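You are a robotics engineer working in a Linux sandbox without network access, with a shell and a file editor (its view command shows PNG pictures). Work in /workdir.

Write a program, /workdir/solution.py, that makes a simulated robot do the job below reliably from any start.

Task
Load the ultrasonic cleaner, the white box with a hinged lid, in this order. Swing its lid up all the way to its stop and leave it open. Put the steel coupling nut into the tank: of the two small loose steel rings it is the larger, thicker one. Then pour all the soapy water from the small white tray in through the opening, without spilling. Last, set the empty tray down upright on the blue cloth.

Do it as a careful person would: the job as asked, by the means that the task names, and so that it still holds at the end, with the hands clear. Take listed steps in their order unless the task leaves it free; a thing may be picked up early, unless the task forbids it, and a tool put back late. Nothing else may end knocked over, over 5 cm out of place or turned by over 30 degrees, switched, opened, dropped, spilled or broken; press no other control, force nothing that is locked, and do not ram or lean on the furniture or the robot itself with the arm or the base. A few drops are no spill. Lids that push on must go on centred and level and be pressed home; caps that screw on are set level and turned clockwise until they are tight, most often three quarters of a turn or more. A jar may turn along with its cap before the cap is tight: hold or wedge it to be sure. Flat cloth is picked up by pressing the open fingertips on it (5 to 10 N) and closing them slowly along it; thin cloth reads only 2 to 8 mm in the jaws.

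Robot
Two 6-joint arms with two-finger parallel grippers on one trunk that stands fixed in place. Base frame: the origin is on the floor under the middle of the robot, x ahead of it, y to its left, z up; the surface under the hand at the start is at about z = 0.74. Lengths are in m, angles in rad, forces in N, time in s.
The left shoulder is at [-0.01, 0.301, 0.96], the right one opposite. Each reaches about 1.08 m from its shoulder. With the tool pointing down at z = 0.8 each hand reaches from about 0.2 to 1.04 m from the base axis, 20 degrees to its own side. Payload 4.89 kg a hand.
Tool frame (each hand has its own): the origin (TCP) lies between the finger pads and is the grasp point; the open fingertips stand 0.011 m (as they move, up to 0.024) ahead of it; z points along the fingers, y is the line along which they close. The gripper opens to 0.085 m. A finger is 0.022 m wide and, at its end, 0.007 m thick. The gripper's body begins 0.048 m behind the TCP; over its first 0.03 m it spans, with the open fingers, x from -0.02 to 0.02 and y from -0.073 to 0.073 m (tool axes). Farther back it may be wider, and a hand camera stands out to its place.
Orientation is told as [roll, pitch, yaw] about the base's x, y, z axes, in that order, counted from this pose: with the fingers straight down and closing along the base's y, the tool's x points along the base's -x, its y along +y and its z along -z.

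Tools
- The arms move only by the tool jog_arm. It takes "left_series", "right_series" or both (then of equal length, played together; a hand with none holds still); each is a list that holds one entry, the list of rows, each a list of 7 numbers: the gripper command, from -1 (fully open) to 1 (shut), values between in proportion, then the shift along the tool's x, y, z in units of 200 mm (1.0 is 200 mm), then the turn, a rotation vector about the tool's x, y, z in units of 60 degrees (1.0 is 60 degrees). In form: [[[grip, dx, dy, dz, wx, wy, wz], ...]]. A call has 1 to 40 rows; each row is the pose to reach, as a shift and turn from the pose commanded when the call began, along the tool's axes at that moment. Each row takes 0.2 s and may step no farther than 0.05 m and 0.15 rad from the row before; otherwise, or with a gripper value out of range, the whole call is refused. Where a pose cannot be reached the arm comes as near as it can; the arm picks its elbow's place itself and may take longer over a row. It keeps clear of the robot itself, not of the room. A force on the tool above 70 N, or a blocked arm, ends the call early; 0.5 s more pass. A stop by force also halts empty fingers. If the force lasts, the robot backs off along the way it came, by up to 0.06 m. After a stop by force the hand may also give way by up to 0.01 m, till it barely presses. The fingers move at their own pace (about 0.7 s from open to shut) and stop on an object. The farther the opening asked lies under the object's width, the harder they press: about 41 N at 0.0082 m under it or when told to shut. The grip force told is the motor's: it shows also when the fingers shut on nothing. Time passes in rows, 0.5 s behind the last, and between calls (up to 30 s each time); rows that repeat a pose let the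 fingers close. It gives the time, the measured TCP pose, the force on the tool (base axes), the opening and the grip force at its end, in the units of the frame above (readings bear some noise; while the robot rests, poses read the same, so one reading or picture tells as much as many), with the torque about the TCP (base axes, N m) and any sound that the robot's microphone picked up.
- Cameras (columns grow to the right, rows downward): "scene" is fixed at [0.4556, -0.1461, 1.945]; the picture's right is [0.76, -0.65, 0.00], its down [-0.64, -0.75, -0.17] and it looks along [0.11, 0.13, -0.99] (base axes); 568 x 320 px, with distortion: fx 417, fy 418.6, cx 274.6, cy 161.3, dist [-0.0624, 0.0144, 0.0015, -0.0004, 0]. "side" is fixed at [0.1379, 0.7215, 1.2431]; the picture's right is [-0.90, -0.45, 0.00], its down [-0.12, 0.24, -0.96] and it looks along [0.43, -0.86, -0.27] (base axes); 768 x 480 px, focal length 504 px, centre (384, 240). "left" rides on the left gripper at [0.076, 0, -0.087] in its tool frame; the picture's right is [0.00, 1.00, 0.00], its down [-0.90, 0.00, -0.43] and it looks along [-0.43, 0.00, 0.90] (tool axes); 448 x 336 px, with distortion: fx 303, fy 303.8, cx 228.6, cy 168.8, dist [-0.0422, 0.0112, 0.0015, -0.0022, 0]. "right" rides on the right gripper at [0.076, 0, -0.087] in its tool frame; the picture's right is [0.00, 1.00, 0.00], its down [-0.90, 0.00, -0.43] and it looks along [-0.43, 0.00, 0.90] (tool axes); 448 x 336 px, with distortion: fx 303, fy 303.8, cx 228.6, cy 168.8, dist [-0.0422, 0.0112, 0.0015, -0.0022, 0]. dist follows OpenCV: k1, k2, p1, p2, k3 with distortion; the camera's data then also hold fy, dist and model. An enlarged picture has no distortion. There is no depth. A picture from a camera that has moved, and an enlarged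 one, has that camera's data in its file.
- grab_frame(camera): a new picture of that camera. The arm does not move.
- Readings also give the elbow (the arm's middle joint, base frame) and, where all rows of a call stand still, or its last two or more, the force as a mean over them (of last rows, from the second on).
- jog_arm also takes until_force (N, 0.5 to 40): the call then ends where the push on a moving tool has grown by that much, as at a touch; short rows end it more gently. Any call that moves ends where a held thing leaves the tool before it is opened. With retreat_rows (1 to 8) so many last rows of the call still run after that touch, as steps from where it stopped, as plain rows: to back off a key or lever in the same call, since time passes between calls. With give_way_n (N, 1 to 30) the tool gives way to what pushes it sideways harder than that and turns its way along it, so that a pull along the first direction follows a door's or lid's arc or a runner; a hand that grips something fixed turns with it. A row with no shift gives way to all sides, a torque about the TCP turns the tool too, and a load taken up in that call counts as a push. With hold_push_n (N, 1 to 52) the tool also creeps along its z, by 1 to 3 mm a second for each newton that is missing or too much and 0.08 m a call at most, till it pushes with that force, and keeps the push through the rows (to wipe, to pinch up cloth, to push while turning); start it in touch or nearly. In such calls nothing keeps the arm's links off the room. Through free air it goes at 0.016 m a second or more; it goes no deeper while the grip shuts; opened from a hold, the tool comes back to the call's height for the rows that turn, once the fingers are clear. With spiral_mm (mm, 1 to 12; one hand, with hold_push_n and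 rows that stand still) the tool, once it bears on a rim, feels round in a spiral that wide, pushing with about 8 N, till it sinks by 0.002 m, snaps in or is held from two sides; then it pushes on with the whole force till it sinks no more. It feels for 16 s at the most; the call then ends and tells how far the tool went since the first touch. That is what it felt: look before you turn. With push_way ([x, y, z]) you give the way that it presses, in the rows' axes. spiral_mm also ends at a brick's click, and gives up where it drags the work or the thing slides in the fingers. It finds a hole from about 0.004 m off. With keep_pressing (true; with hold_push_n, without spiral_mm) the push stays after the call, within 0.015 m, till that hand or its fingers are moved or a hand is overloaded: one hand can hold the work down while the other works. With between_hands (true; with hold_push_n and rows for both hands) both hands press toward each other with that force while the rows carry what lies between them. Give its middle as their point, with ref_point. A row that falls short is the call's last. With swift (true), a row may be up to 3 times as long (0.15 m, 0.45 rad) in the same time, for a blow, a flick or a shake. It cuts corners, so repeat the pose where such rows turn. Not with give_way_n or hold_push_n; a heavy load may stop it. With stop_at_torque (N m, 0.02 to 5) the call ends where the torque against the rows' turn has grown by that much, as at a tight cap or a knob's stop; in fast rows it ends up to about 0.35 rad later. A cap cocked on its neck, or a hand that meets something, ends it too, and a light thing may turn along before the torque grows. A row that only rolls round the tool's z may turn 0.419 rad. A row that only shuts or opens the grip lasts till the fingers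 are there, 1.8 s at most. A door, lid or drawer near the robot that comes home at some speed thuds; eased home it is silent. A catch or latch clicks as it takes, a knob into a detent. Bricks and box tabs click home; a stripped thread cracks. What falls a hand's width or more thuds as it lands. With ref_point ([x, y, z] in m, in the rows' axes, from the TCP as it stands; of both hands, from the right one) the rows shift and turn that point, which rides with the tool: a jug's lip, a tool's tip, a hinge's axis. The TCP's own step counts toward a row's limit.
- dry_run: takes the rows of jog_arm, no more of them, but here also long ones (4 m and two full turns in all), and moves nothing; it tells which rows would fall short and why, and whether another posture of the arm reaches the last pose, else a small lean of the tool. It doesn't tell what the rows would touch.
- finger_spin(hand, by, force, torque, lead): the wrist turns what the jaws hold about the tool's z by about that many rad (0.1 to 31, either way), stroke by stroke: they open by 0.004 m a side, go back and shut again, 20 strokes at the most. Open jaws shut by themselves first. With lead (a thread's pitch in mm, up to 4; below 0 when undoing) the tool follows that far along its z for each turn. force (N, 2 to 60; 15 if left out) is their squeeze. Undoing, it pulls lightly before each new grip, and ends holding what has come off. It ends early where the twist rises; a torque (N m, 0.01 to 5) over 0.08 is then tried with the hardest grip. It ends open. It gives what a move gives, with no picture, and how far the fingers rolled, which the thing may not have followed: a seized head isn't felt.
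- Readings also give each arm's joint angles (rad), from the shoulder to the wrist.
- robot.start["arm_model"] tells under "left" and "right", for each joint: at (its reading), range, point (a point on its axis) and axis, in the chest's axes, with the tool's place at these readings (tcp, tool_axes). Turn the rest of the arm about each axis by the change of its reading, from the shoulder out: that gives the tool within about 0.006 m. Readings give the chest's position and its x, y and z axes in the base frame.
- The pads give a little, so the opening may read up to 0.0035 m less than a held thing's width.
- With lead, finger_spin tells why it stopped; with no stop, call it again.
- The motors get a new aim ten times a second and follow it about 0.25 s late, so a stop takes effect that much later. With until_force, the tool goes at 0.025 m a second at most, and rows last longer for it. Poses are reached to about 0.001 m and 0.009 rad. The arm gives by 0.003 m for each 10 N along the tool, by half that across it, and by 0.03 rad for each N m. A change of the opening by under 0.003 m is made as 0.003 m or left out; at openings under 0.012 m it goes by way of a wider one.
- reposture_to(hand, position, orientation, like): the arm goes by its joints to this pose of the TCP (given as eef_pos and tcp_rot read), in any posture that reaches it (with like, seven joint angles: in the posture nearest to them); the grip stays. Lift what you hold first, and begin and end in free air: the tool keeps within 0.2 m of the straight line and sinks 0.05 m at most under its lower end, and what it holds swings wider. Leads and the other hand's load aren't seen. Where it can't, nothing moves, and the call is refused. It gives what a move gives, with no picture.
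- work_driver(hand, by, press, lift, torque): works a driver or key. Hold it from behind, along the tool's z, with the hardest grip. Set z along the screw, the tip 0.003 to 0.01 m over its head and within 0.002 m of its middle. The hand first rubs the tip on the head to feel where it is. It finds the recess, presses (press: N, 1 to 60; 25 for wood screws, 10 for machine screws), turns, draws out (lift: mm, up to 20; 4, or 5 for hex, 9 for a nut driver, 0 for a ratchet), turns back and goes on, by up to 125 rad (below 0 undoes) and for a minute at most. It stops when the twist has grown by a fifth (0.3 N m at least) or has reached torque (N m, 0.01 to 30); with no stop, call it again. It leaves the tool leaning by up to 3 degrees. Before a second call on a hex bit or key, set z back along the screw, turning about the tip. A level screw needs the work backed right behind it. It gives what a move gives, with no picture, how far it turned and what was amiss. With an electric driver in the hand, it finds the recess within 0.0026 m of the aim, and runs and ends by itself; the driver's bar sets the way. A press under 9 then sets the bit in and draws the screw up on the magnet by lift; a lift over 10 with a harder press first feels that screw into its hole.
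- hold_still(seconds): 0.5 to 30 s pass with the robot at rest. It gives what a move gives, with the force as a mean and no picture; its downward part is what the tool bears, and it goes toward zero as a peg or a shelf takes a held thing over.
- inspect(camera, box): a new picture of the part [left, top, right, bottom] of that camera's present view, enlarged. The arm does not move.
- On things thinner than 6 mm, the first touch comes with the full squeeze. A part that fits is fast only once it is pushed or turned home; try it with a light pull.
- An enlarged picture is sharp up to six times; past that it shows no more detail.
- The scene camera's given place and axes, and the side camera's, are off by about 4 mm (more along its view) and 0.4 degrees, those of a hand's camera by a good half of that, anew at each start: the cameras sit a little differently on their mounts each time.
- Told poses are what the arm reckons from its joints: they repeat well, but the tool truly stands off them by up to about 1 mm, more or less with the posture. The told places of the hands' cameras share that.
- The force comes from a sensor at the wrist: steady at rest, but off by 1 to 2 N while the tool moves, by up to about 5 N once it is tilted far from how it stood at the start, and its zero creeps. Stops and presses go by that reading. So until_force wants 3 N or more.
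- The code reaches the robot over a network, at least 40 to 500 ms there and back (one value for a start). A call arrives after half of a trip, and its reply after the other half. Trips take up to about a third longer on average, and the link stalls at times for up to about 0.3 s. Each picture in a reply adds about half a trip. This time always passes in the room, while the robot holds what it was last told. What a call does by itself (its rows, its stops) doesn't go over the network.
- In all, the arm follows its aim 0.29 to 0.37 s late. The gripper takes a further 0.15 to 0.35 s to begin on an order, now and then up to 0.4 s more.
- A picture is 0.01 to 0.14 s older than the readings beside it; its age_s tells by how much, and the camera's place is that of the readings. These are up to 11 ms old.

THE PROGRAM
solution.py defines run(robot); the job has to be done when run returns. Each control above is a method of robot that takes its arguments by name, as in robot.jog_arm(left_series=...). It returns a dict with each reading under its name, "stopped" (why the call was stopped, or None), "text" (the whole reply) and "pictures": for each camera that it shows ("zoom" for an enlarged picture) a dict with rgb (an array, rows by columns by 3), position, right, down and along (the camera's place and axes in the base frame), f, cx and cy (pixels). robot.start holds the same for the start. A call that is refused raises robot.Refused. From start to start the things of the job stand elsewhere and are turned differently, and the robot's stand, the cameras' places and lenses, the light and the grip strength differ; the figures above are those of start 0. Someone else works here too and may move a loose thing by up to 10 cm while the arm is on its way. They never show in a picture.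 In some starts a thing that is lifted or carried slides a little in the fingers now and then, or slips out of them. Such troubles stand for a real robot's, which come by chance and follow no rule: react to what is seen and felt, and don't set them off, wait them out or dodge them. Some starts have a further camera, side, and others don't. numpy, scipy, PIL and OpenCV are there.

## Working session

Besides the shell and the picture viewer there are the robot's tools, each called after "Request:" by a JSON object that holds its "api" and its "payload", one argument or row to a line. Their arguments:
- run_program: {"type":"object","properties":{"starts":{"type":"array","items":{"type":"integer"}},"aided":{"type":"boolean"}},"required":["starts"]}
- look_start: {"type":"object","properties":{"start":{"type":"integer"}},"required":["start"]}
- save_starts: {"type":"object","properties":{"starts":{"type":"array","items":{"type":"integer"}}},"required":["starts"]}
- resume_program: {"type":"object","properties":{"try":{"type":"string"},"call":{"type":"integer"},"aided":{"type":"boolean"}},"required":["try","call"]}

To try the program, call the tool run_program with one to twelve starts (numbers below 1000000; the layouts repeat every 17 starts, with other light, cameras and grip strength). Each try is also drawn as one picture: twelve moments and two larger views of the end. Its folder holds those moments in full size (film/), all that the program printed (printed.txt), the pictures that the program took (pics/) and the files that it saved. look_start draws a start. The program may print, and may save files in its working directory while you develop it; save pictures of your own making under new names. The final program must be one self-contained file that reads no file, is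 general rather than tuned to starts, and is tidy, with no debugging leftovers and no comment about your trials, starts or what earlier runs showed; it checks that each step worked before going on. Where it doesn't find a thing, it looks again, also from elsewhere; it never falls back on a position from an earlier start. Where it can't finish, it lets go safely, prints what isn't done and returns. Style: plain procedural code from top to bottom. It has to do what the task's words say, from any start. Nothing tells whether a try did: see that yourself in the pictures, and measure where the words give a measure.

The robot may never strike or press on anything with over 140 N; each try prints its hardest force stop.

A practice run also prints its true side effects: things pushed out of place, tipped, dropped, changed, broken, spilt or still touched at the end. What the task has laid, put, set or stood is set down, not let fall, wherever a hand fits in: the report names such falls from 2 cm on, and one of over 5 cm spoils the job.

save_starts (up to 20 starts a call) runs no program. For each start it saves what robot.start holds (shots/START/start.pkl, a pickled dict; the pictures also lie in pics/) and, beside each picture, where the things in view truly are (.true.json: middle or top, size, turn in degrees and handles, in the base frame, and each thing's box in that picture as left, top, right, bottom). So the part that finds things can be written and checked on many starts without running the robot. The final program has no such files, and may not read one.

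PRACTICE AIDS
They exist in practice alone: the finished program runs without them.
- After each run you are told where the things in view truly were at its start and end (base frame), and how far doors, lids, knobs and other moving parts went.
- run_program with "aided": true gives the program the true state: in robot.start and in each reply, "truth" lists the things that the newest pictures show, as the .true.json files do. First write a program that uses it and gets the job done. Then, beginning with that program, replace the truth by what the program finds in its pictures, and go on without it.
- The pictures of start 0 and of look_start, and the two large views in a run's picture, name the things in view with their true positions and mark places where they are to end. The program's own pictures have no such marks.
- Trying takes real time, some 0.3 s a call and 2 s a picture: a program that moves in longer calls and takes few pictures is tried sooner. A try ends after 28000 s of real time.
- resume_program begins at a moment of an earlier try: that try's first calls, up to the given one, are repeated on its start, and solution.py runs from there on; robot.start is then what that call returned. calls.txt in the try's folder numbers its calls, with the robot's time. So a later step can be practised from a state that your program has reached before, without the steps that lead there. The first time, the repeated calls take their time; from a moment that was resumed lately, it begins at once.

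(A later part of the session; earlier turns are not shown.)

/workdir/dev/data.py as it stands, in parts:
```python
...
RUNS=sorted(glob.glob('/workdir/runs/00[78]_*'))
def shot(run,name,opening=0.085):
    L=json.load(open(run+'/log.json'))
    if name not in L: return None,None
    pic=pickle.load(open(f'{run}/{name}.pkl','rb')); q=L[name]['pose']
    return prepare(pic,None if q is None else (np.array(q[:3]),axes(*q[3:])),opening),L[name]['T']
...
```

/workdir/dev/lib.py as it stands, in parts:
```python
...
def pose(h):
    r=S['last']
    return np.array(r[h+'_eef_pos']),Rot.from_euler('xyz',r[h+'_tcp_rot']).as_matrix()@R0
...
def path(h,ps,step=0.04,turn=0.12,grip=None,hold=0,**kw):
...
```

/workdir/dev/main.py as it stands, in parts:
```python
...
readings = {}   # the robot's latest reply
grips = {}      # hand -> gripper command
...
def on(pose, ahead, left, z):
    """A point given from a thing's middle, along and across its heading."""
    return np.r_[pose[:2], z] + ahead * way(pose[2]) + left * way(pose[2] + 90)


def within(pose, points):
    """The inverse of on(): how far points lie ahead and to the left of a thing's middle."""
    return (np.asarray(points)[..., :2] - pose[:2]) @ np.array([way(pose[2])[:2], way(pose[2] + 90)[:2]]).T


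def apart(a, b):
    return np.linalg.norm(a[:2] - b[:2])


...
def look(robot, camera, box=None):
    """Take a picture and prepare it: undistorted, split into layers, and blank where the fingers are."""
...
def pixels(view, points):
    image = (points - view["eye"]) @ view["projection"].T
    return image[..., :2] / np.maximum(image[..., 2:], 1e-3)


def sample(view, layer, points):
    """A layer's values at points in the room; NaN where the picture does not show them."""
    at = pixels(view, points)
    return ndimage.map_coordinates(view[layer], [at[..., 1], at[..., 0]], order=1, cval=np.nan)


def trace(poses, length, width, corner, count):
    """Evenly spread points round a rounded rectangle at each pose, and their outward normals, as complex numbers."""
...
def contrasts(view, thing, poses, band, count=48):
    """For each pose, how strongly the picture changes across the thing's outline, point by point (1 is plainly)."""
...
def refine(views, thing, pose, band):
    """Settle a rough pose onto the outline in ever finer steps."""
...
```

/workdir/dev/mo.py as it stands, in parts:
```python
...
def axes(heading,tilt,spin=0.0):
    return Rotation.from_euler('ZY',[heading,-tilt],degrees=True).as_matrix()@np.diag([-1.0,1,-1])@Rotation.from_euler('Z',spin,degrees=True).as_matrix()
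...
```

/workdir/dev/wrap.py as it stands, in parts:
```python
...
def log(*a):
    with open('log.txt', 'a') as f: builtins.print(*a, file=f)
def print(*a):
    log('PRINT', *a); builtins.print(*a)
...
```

```bash
cd /workdir; grep -v "^PIC" runs/010_start16/log.txt | cut -c1-210
```

```text
SHOWS cleaner True band 0.018 view 1.00/0.50 good 1.00 pose [ 0.716 -0.152 -1.444] off [-4.8 -8. ]
  right t 4.9 locate<open_lid 13 [0.6805, -0.1507, 1.1057] F [0.0, -0.2, 0.4] o 0.0851 0.0 q [0.2  0.5  1.   1.37 1.54 0.22] 
SHOWS cleaner True band 0.000 view 1.00/0.60 good 0.88 pose [ 0.717 -0.148 -1.234] off [-3.9 -4. ]
  left t 8.2 park<open_lid 11 [0.4498, 0.3801, 1.2395] F [-0.2, -0.5, 0.3] o 0.0851 0.1 q [-0.25 -0.26  1.54  1.28  1.57 -0.25] 
  right t 11.6 swing_lid<open_lid 13 [0.4758, -0.1431, 0.9316] F [-0.6, -0.3, 0.4] o 0.0 32.4 q [0.54 0.38 2.48 3.8  2.04 0.32] 
  right t 14.0 swing_lid<open_lid 8 [0.5311, -0.1442, 0.8601] F [-1.2, -0.7, 0.2] o 0.0 33.2 q [0.46 0.66 2.37 3.98 1.97 0.27] 
  right t 32.4 swing_lid<open_lid 35 [0.8178, -0.1507, 1.0943] F [-1.3, -0.8, -0.5] o 0.0 32.6 q [0.24 0.51 1.58 3.08 1.79 0.14] 
  right t 34.1 swing_lid<open_lid 4 [0.8188, -0.1499, 1.0941] F [-1.3, -0.7, -0.7] o 0.0 33.0 q [0.24 0.51 1.57 3.08 1.79 0.14] 
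  right t 35.7 swing_lid<open_lid 4 [0.8215, -0.1507, 1.0941] F [-1.6, -0.5, -0.3] o 0.0 32.8 q [0.24 0.52 1.57 3.08 1.79 0.14] 
  right t 37.3 swing_lid<open_lid 4 [0.8226, -0.1498, 1.0941] F [-1.3, -0.2, -0.2] o 0.0 32.3 q [0.24 0.52 1.56 3.08 1.79 0.14] 
  right t 38.9 swing_lid<open_lid 4 [0.8258, -0.1504, 1.093] F [-1.3, -0.3, 0.2] o 0.0 32.3 q [0.24 0.52 1.56 3.08 1.79 0.14] 
  right t 40.6 swing_lid<open_lid 4 [0.8269, -0.1508, 1.0928] F [-1.8, 0.1, 0.5] o 0.0 32.5 q [0.24 0.52 1.55 3.07 1.79 0.14] 
  right t 42.2 swing_lid<open_lid 4 [0.8293, -0.1501, 1.0931] F [-1.7, -0.4, 0.0] o 0.0 33.5 q [0.24 0.53 1.54 3.07 1.79 0.14] 
  right t 43.8 swing_lid<open_lid 4 [0.8307, -0.1505, 1.0931] F [-1.5, -0.4, -0.4] o 0.0 32.7 q [0.24 0.53 1.54 3.07 1.79 0.14] 
  right t 45.4 swing_lid<open_lid 4 [0.833, -0.1499, 1.092] F [-1.4, -0.7, 0.2] o 0.0 32.6 q [0.24 0.54 1.53 3.07 1.79 0.14] 
  right t 47.0 swing_lid<open_lid 4 [0.8349, -0.1504, 1.0926] F [-2.0, -0.2, 0.0] o 0.0 32.7 q [0.24 0.54 1.52 3.06 1.79 0.13] 
  right t 48.6 swing_lid<open_lid 4 [0.8365, -0.1509, 1.0915] F [-1.0, -0.3, 0.1] o 0.0 32.7 q [0.23 0.55 1.52 3.07 1.78 0.14] 
  right t 50.2 swing_lid<open_lid 4 [0.837, -0.1507, 1.0917] F [-6.8, -1.5, 0.3] o 0.0 31.5 q [0.23 0.55 1.52 3.06 1.79 0.14] 
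  right t 52.9 swing_lid<open_lid 9 [0.6154, -0.1461, 1.0934] F [-0.4, 0.2, -0.2] o 0.0 32.8 q [0.37 0.15 2.09 3.22 1.9  0.21] 
SWING_LID True
  right t 56.5 locate<open_lid 14 [0.6813, -0.1474, 1.1061] F [0.3, 0.4, -0.7] o 0.0851 0.0 q [0.2  0.51 0.99 1.36 1.54 0.22] 
SHOWS cleaner True band 0.000 view 1.00/0.60 good 0.75 pose [ 0.718 -0.148 -1.364] off [-3.3 -4.1]
SHOWS tank True band 0.007 view 1.00/0.60 good 1.00 pose [ 0.718 -0.148 -1.364] off [-3.3 -4.1]
  right t 60.6 park<open_lid 14 [0.4509, -0.3806, 1.24] F [0.1, -0.4, -0.5] o 0.0851 0.1 q [-0.25 -0.25  1.54  1.28  1.57 -0.25] 
  left t 64.8 spin_camera<load_nut 17 [0.5503, 0.2805, 1.1801] F [-0.7, 0.1, 1.0] o 0.0851 0.1 q [ 0.02 -0.11  1.65  1.74  1.6  -1.45] 
  left t 69.6 find_nut<load_nut 20 [0.6942, 0.1067, 1.0416] F [-0.7, 0.4, 1.4] o 0.0851 0.1 q [ 0.3   0.34  1.59  2.36  1.68 -2.91] 
RINGS 0.190 0.740 [(0.71, '[0.851 0.091]', '[ 2.8 -1.2]'), (0.33, '[0.898 0.015]', '[ 49.6 -77.4]')]
RINGS 0.005 0.740 [(0.88, '[0.85 0.09]', '[ 1.8 -2.2]'), (0.08, '[0.876 0.069]', '[ 27.6 -22.6]')]
  left t 72.6 pick_nut<load_nut 7 [0.7824, 0.0936, 0.9049] F [-1.1, 0.1, 1.8] o 0.0525 0.0 q [ 0.28  0.67  1.47  2.56  1.67 -2.93] 
RINGS 0.110 0.740 [(0.86, '[0.849 0.091]', '[ 1.4 -0.8]'), (0.42, '[0.909 0.019]', '[ 60.8 -72.8]')]
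  left t 79.1 pick_nut<load_nut 22 [0.8285, 0.0918, 0.8048] F [-0.8, 0.4, 1.6] o 0.0525 0.1 q [ 0.27  0.89  1.35  2.67  1.67 -2.94] 
RINGS 0.010 0.740 [(0.86, '[0.849 0.092]', '[ 1.4 -0.2]'), (0.04, '[0.82  0.101]', '[-28.    9.4]')]
  left t 82.1 pick_nut<load_nut 8 [0.8448, 0.092, 0.7686] F [-0.7, 0.2, 1.9] o 0.0525 0.0 q [ 0.26  0.98  1.3   2.7   1.66 -2.94] 
RINGS 0.010 0.740 [(0.89, '[0.849 0.092]', '[ 0.8 -0.2]'), (0.08, '[0.878 0.103]', '[30.2 11.2]')]
  left t 84.0 set_fingers<take 1 [0.8447, 0.0921, 0.7688] F [-0.5, 0.2, 2.1] o 0.0336 40.8 q [ 0.26  0.98  1.3   2.7   1.66 -2.94] 
  left t 85.2 take<pick_nut 2 [0.8447, 0.0921, 0.7688] F [-0.9, 0.3, 2.2] o 0.0336 40.8 q [ 0.26  0.98  1.3   2.7   1.66 -2.94] 
TAKE True
  left t 88.0 place_nut<load_nut 10 [0.7682, 0.096, 0.9331] F [-0.4, 0.6, 0.5] o 0.0336 40.8 q [ 0.29  0.61  1.5   2.53  1.67 -2.92] 
  left t 91.0 place_nut<load_nut 11 [0.6541, -0.1366, 0.9677] F [-0.3, 0.3, 0.7] o 0.0336 40.9 q [ 0.62  0.65  1.32  2.39  1.68 -2.92] 
INHAND coupling nut [-5.3 -1.  20.4] -109.0 180
SHOWS open cleaner True band 0.005 view 0.52/0.30 good 0.94 pose [ 0.721 -0.146 -2.649] off [-0.5 -1.6]
  left t 94.1 place_nut<load_nut 10 [0.7069, -0.1552, 0.8547] F [-0.7, 0.4, 1.4] o 0.0336 40.4 q [ 0.6   0.88  1.21  2.52  1.67 -2.94] 
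  left t 99.9 lower<place_nut 26 [0.7071, -0.156, 0.8104] F [-0.3, 0.4, 2.4] o 0.0336 41.3 q [ 0.6   0.94  1.23  2.6   1.66 -2.95] STOP stopped in row 25 (left hand): the force on the tool changed
LOWER 0.0004
  left t 101.3 set_fingers<release 1 [0.7071, -0.156, 0.8104] F [-0.3, 0.7, 1.8] o 0.0403 0.0 q [ 0.6   0.94  1.23  2.6   1.66 -2.95] 
  left t 103.7 rise<place_nut 8 [0.7069, -0.1564, 0.8548] F [-0.6, 0.7, 0.9] o 0.0403 0.0 q [ 0.6   0.88  1.21  2.53  1.66 -2.94] 
  left t 104.9 rise<load_nut 2 [0.7069, -0.1566, 0.8702] F [-0.6, 0.5, 1.3] o 0.0403 0.0 q [ 0.6   0.87  1.21  2.5   1.66 -2.94] 
  left t 107.3 load_nut 8 [0.6556, -0.1355, 0.968] F [-0.1, 0.6, 1.4] o 0.0403 0.0 q [ 0.61  0.65  1.32  2.4   1.67 -2.93] 
  left t 109.3 set_fingers<load_nut 1 [0.6557, -0.1352, 0.9679] F [0.0, 0.0, 1.6] o 0.0851 0.1 q [ 0.61  0.65  1.32  2.4   1.67 -2.93] 
MOVED coupling nut [ 0.658 -0.137  0.947] [ 0.711 -0.157  0.789] -109.0 180
RINGS 0.080 0.781 [(0.92, '[ 0.711 -0.159]', '[-0.1 -1.6]'), (0.12, '[ 0.794 -0.202]', '[ 83.3 -44.8]')]
RINGS 0.005 0.781 [(0.94, '[ 0.71  -0.158]', '[-0.5 -1.4]'), (0.03, '[ 0.689 -0.184]', '[-21.5 -26.6]')]
  left t 112.0 rise<spin_camera 6 [0.6555, -0.135, 1.0501] F [-0.5, 0.3, 1.0] o 0.0851 0.0 q [ 0.61  0.58  1.21  2.22  1.67 -2.93] 
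  left t 117.4 spin_camera<load_nut 23 [0.5512, 0.2808, 1.1787] F [0.1, -0.1, 1.1] o 0.0851 0.1 q [ 0.02 -0.11  1.65  1.75  1.59 -1.47] 
  left t 121.6 park<spin_camera 17 [0.4501, 0.3795, 1.2398] F [0.2, 0.0, -0.4] o 0.0851 0.1 q [-0.25 -0.26  1.54  1.28  1.57 -0.25] 
SHOWS cloth True band 0.024 view 1.00/0.50 good 1.00 pose [ 0.366  0.142 -0.619] off [-0.7 -5.8]
  left t 126.8 locate<empty_tray 17 [0.3032, 0.5017, 1.2161] F [0.5, 0.7, 0.7] o 0.0851 0.0 q [-1.18 -0.48  1.7   0.8   1.32 -2.63] 
SHOWS cloth True band 0.000 view 1.00/0.60 good 0.83 pose [ 0.372  0.147 -2.59 ] off [ 4.6 -0.9]
SHOWS tray True band 0.012 view 1.00/0.50 good 1.00 pose [ 0.484 -0.205 83.805] off [-1.6 -3.5]
  right t 133.4 locate<pick_tray 17 [0.4825, -0.2247, 1.0623] F [0.2, -0.1, 1.0] o 0.0851 0.0 q [ 0.14 -0.09  1.86  1.77  1.57 -1.33] 
SHOWS tray True band 0.000 view 1.00/0.60 good 1.00 pose [ 0.489 -0.207 84.304] off [ 2.6 -4.5]
TRAY_GRASPS [[-96.  -1.]
 [ 84.   1.]]
  right t 137.9 pick_tray<empty_tray 17 [0.4825, -0.2248, 1.0625] F [0.6, 0.2, 0.2] o 0.0851 0.1 q [ 0.14 -0.09  1.86  1.77  1.57  0.14] 
  right t 142.7 pick_tray<empty_tray 20 [0.4543, -0.1229, 0.8814] F [1.0, 0.4, -1.4] o 0.0355 0.0 q [0.59 0.42 1.78 1.77 2.03 2.36] 
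SHOWS tray True band 0.005 view 1.00/0.40 good 0.90 pose [ 0.485 -0.2   84.295] off [-1.4  2.2]
  right t 149.9 pick_tray<empty_tray 25 [0.443, -0.1905, 0.776] F [1.0, 1.1, -1.4] o 0.0355 0.0 q [0.5  0.51 2.02 2.16 2.07 2.26] 
SHOWS tray False band 0.008 view 0.40/0.10 good 0.26 pose [ 0.485 -0.2   84.295] off [-1.4  2.2]
  right t 152.3 pick_tray<empty_tray 7 [0.447, -0.1503, 0.8329] F [1.1, 0.1, -2.6] o 0.0355 0.1 q [0.56 0.44 1.9  1.94 2.04 2.33] 
  right t 154.5 rise<pick_tray 7 [0.4472, -0.1504, 0.9335] F [0.9, 0.6, -2.1] o 0.0355 0.1 q [0.56 0.3  1.8  1.69 2.04 2.33] 
  right t 157.9 locate<pick_tray 36 [0.4582, -0.1708, 0.968] F [1.0, 1.1, -2.1] o 0.0851 0.0 q [0.42 0.28 1.68 1.49 1.87 3.06] 
TEXT right hand out of reach, approached as far as the arm can: row 13 (row 13: joint 6 at its end (1 is at the shoulder); short by 0.002 m and 0.052 rad)
  right t 159.4 locate<pick_tray 26 [0.4588, -0.1729, 0.9692] F [0.1, 1.0, -1.6] o 0.0851 0.0 q [0.42 0.27 1.68 1.5  1.86 3.06] 
TEXT right hand out of reach, approached as far as the arm can: row 3 (row 3: joint 6 at its end (1 is at the shoulder); short by 0.002 m and 0.07 rad)
  left t 160.4 let_go 1 [0.3032, 0.5018, 1.216] F [0.0, 0.3, 0.5] o 0.0851 0.1 q [-1.18 -0.48  1.7   0.8   1.32 -2.63] 
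  right t 162.6 let_go 5 [0.4587, -0.1728, 1.0001] F [0.9, 0.9, -1.6] o 0.0851 0.0 q [0.42 0.25 1.63 1.42 1.86 3.06] 
PRINT Stopped, because the right hand cannot reach where it has to go. Not done: pour all the water into the tank; stand the empty tray on the cloth.
```

```bash
cd /workdir; cat > dev/pv.py <<'E'
import sys,pickle,numpy as np,cv2,importlib.util
sys.path.insert(0,'/workdir/dev')
import main as M
np.set_printoptions(suppress=True,precision=3,linewidth=200)
class Fake:
    def __init__(s,d): s.d=d
    def grab_frame(s,camera): return {'pictures':{camera:s.d['pic']}}
def load(f):
    d=pickle.load(open(f[:-4]+'.pkl','rb')); M.readings.update(d['readings']); M.grips.update(left=0,right=0)
    v=M.look(Fake(d),d['cam']); v['rgb']=d['pic']['rgb']; return v,d
def draw(v,thing,pose,band):
    im=np.nan_to_num(v[thing['layer']]).clip(0,255).astype(np.uint8); im=np.dstack([im]*3).copy()
    c=M.contrasts(v,thing,pose[None],band)[0]; k=0
    for L,W,C,top,foot,sign in thing['outlines']:
        p,n=M.trace(pose[None],L,W,C,48); p,n=p[0],n[0]
        z=np.where(((complex(*v['eye'][:2])-p)*n.conj()).real>0,foot,top)
        for a,b,zz in zip(p,n,z):
            q=M.pixels(v,np.array([[(a-band*b).real,(a-band*b).imag,zz],[(a+band*b).real,(a+band*b).imag,zz]])).clip(-3000,3000).astype(int)
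            col=(255,0,0) if np.isnan(c[k]) else (0,255,0) if c[k]>0.15 else (0,0,255); k+=1
            cv2.line(im,tuple(q[0].tolist()),tuple(q[1].tolist()),col,1)
    return im
E
grep -B1 "SHOWS tray" runs/010_start16/log.txt | grep PIC | tr '\n' ' '; grep -B1 "SHOWS tray" runs/010_start15/log.txt | cut -c1-120 | head -14; ls runs/010_start16/p*right.png | tail -3; python - <<'E'
import sys,glob; sys.path.insert(0,'/workdir/dev')
from pv import *
ims=[]
for f,b in zip(sorted(glob.glob('/workdir/runs/010_start16/p*right.png'))[-2:],(0.005,0.008)):
    v,d=load(f); ims+= [draw(v,M.TRAY,np.array([0.485,-0.2,84.3]),b),v['rgb'][...,::-1]]
cv2.imwrite('/tmp/m.png',np.hstack(ims))
E
```

```text
PIC p021_right rough_poses PIC p022_right locate PIC p023_right pick_tray PIC p024_right pick_tray PIC p021_right rough_poses
SHOWS tray True band 0.012 view 1.00/0.50 good 1.00 pose [ 0.55  -0.177 75.527] off [4.1 0.5]
--
PIC p022_right locate
SHOWS tray True band 0.000 view 1.00/0.60 good 1.00 pose [ 0.548 -0.175 75.479] off [1.8 1.8]
--
PIC p023_right pick_tray
SHOWS tray True band 0.005 view 0.90/0.40 good 0.95 pose [ 0.544 -0.181 75.275] off [-1.6 -3.8]
--
PIC p024_right pick_tray
SHOWS tray False band 0.008 view 0.40/0.10 good 0.32 pose [ 0.544 -0.181 75.275] off [-1.6 -3.8]
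--
PIC p025_right locate
SHOWS tray True band 0.000 view 1.00/0.60 good 1.00 pose [ 0.548 -0.175 75.373] off [1.7 1.8]
runs/010_start16/p022_right.png
runs/010_start16/p023_right.png
runs/010_start16/p024_right.png
```

View /tmp/m.png

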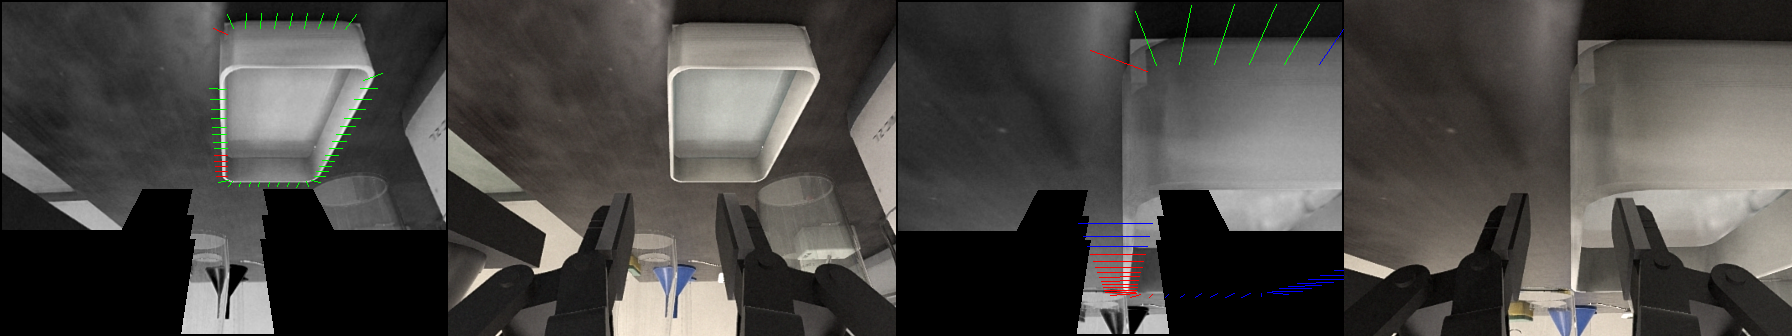

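```bash
cd /workdir; cat > /tmp/t9.py <<'E'
import sys; sys.path.insert(0,'/workdir/dev')
from data import *
for run in RUNS:
    v,T=shot(run,'t3_0',0.035); L=json.load(open(run+'/log.json')); q=np.array(L['t3_0']['pose'])
    a=np.array([np.cos(np.radians(q[3])),np.sin(np.radians(q[3])),0]); n=np.array([-a[1],a[0],0])
    c=np.r_[L['t1_0']['T']['soapy water tray']['centre'][:2],0.742]; side=np.sign((q[:3]-c)@n)
    line=run[-10:]
    for sh in (0,0.02,-0.02):
        P=c+(sh-0.07)*a+side*np.linspace(-0.015,0.03,6)[:,None]*n
        line+=f' | {np.round(sample(v,"white",P+0.008*a)-sample(v,"white",P-0.008*a))}'
    print(line)
E
python /tmp/t9.py
```

```text
007_start1 | [nan 45. 52. 52. 48. 43.] | [31. 24. 32. 33. 34. 33.] | [nan nan nan nan nan nan]
07_start11 | [nan nan 60. 63. 54. 48.] | [24. 24. 24. 20. 15.  4.] | [nan nan nan nan nan nan]
007_start2 | [nan nan nan nan nan nan] | [25. 25. 28. 28. 29. 26.] | [nan nan nan nan nan nan]
007_start3 | [nan 65. 69. 55. 66. 59.] | [24. 23. 15. 21. 26. 21.] | [nan nan nan nan nan nan]
007_start5 | [nan 87. 80. 85. 87. 88.] | [24. 21. 18. 24. 27. 22.] | [nan nan nan nan nan nan]
007_start6 | [nan nan nan nan nan nan] | [20. 22. 22. 24. 23. 19.] | [nan nan nan nan nan nan]
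08_start10 | [nan nan nan nan nan nan] | [36. 37. 33. 34. 34. 30.] | [nan nan nan nan nan nan]
08_start12 | [nan nan 70. 69. 67. 69.] | [23. 22. 23. 23. 24. 22.] | [nan nan nan nan nan nan]
08_start13 | [nan nan 28. 25. 24. 22.] | [19. 24. 28. 30. 28. 13.] | [nan nan nan nan nan nan]
08_start14 | [nan 76. 78. 72. 64. 63.] | [15. 16. 15. 10. 13. 12.] | [nan nan nan nan nan nan]
008_start4 | [nan 73. 74. 79. 74. 74.] | [17. 20. 17. 20. 21. 29.] | [nan nan nan nan nan nan]
008_start7 | [nan nan 55. 54. 50. 40.] | [25. 25. 27. 21. 17.  8.] | [nan nan nan nan nan nan]
008_start8 | [nan 73. 73. 82. 84. 79.] | [28. 38. 37. 36. 35. 38.] | [nan nan nan nan nan nan]
008_start9 | [nan nan 60. 57. 59. 41.] | [22. 26. 25. 24. 28. 10.] | [nan nan nan nan nan nan]
```

```bash
cd /workdir; cat > /tmp/t10.py <<'E'
import sys; sys.path.insert(0,'/workdir/dev')
import data as D, json, pickle
from pv import *
from scipy.spatial.transform import Rotation
def old(run,name,cam,op):
    L=json.load(open(run+'/log.json')); q=np.array(L[name]['pose'])
    M.readings.update({cam+'_eef_pos':q[:3],cam+'_tcp_rot':Rotation.from_matrix(D.axes(*q[3:])@M.FINGERS_DOWN).as_euler('xyz'),cam+'_opening':op}); M.grips.update(left=0,right=0)
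    return M.look(Fake({'pic':pickle.load(open(f'{run}/{name}.pkl','rb'))}),cam),L[name]['T']
def good(v,th,p,b):
    c=M.contrasts(v,th,p[None],b)[0]; s=c[~np.isnan(c)]; return len(s)/len(c),np.mean(s>0.15) if len(s) else 0
if __name__=='__main__':
  rng=np.random.default_rng(0)
  for run in D.RUNS:
    v,T=old(run,'t2_0','right',0.035); t=T['soapy water tray']; t=np.r_[t['centre'][:2],t['yaw']]
    p=M.refine([v],M.TRAY,t,0.005)
    line=f'{run[-10:]} {np.round((p-t)[:2]*1000,1)} '+' '.join('%.2f/%.2f'%good(v,M.TRAY,p,b) for b in (0.002,0.003,0.005))
    bad=[]
    for k in range(60):
        a=rng.uniform(0,2*np.pi) if k>20 else np.radians(t[2])+k*np.pi
        w=t+np.r_[rng.uniform(0.02,0.1)*np.array([np.cos(a),np.sin(a)]),0]; p=M.refine([v],M.TRAY,w,0.005)
        g=good(v,M.TRAY,p,0.003)
        if M.apart(p,t)>0.012 and g[0]>0.3: bad.append((round(g[1],2),round(g[0],2),round(M.apart(p,t),3)))
    print(line,np.array(sorted(bad)[-2:]).ravel())
E
python /tmp/t10.py
```

```text
007_start1 [-3.4 -4. ] 0.65/0.65 0.65/0.97 0.65/0.94 [0.84  0.52  0.062 0.86  0.6   0.018]
07_start11 [-1.5  4.9] 0.62/0.67 0.60/1.00 0.60/0.69 [0.75  0.42  0.079 0.79  0.6   0.02 ]
007_start2 [-1.3  0.1] 0.65/1.00 0.62/1.00 0.62/1.00 [0.84  0.52  0.059 0.84  0.52  0.06 ]
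007_start3 [-3.6 -1.6] 0.65/1.00 0.65/0.94 0.65/0.55 [0.81  0.56  0.038 0.83  0.62  0.02 ]
007_start5 [ 1.6 -1.2] 0.67/0.94 0.65/0.94 0.62/0.90 [0.86  0.6   0.016 0.86  0.88  0.019]
007_start6 [-2.  -0.2] 0.62/1.00 0.62/1.00 0.62/1.00 [0.77  0.73  0.014 0.81  0.54  0.033]
08_start10 [-4.1  0.3] 0.62/1.00 0.62/1.00 0.62/1.00 [0.86  0.58  0.024 0.88  0.85  0.033]
08_start12 [-2.4 -4.6] 0.65/0.68 0.62/1.00 0.62/0.93 [0.81  0.56  0.033 0.83  0.38  0.101]
08_start13 [ 7.5 -4.6] 0.69/0.97 0.65/1.00 0.62/1.00 [0.82  0.58  0.02  0.95  0.83  0.014]
08_start14 [ 0.8 -3. ] 0.65/0.84 0.65/0.84 0.62/0.57 [0.81  0.56  0.037 0.81  0.56  0.037]
008_start4 [ 0.8 -2.3] 0.65/0.90 0.65/0.90 0.65/0.90 [0.86  0.6   0.016 0.86  0.6   0.016]
008_start7 [1.  5.9] 0.62/0.70 0.62/1.00 0.60/0.79 [0.81  0.56  0.022 0.82  0.58  0.014]
008_start8 [-0.9 -1.6] 0.67/0.94 0.65/0.94 0.62/0.93 [0.86  0.6   0.017 0.86  0.6   0.018]
008_start9 [0.4 1.9] 0.60/1.00 0.60/1.00 0.60/1.00 [0.81 0.88 0.03 0.83 0.88 0.03]
```

```bash
cd /workdir; cat > /tmp/t9.py <<'E'
import sys; sys.path.insert(0,'/workdir/dev'); sys.path.insert(0,'/tmp')
from t10 import *
for run in D.RUNS:
    v,T=old(run,'t3_0','right',0.035); L=json.load(open(run+'/log.json')); q=np.array(L['t3_0']['pose'])
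    c=np.r_[L['t1_0']['T']['soapy water tray']['centre'][:2],q[3]]; side=np.sign(M.within(c,q[:3])[1])
    line=run[-10:]
    for sh in (0,0.02,0.03,0.05,0.08,-0.02):
        P=np.array([[M.on(c,sh+a,side*l,0.742) for l in (0.005,0.015,0.025)] for a in np.arange(-0.082,-0.058,0.001)])
        pr=M.sample(v,'white',P).mean(axis=1); d=np.nan_to_num(pr[3:]-pr[:-3])
        line+=f' | {d.max():4.0f} {d.argmax()-10:3d}'
    print(line)
E
python /tmp/t9.py
```

```text
007_start1 |   51   4 |   12  -8 |   10  -9 |    6 -10 |    3  -9 |    0 -10
07_start11 |   54   4 |    8  -3 |    5  -2 |    5   2 |    3  -4 |    0 -10
007_start2 |   55   1 |   11 -10 |    5 -10 |    4  -5 |   19  -2 |    0 -10
007_start3 |   60   2 |   12  -7 |    7   9 |    5  -1 |   15  -2 |    0 -10
007_start5 |   62   0 |   13 -10 |    6  -6 |    4  -8 |    0  -1 |    0 -10
007_start6 |   58   4 |   11  -2 |    6  -5 |    2   7 |    7  -2 |    0 -10
08_start10 |   35   3 |   13 -10 |    8  -2 |    2  -8 |    7  -2 |    0 -10
08_start12 |   61   3 |   10  -7 |    6  -7 |    1  -9 |   11  -7 |    0 -10
08_start13 |   48   8 |   21 -10 |   11  -2 |    5   0 |    1  -3 |    0 -10
08_start14 |   53   0 |   13  -8 |    6   7 |    3  -7 |    8  -3 |    0 -10
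008_start4 |   56   1 |   11 -10 |    5  -5 |    3  -1 |    9  -2 |    0 -10
008_start7 |   50   4 |    9  -3 |    4   0 |    5   0 |    3  -2 |    0 -10
008_start8 |   59   0 |   15  -7 |    6   3 |    5  -5 |    9  -2 |    0 -10
008_start9 |   50   1 |   12  -6 |    7   5 |    3  -7 |    2  -2 |    0 -10
```

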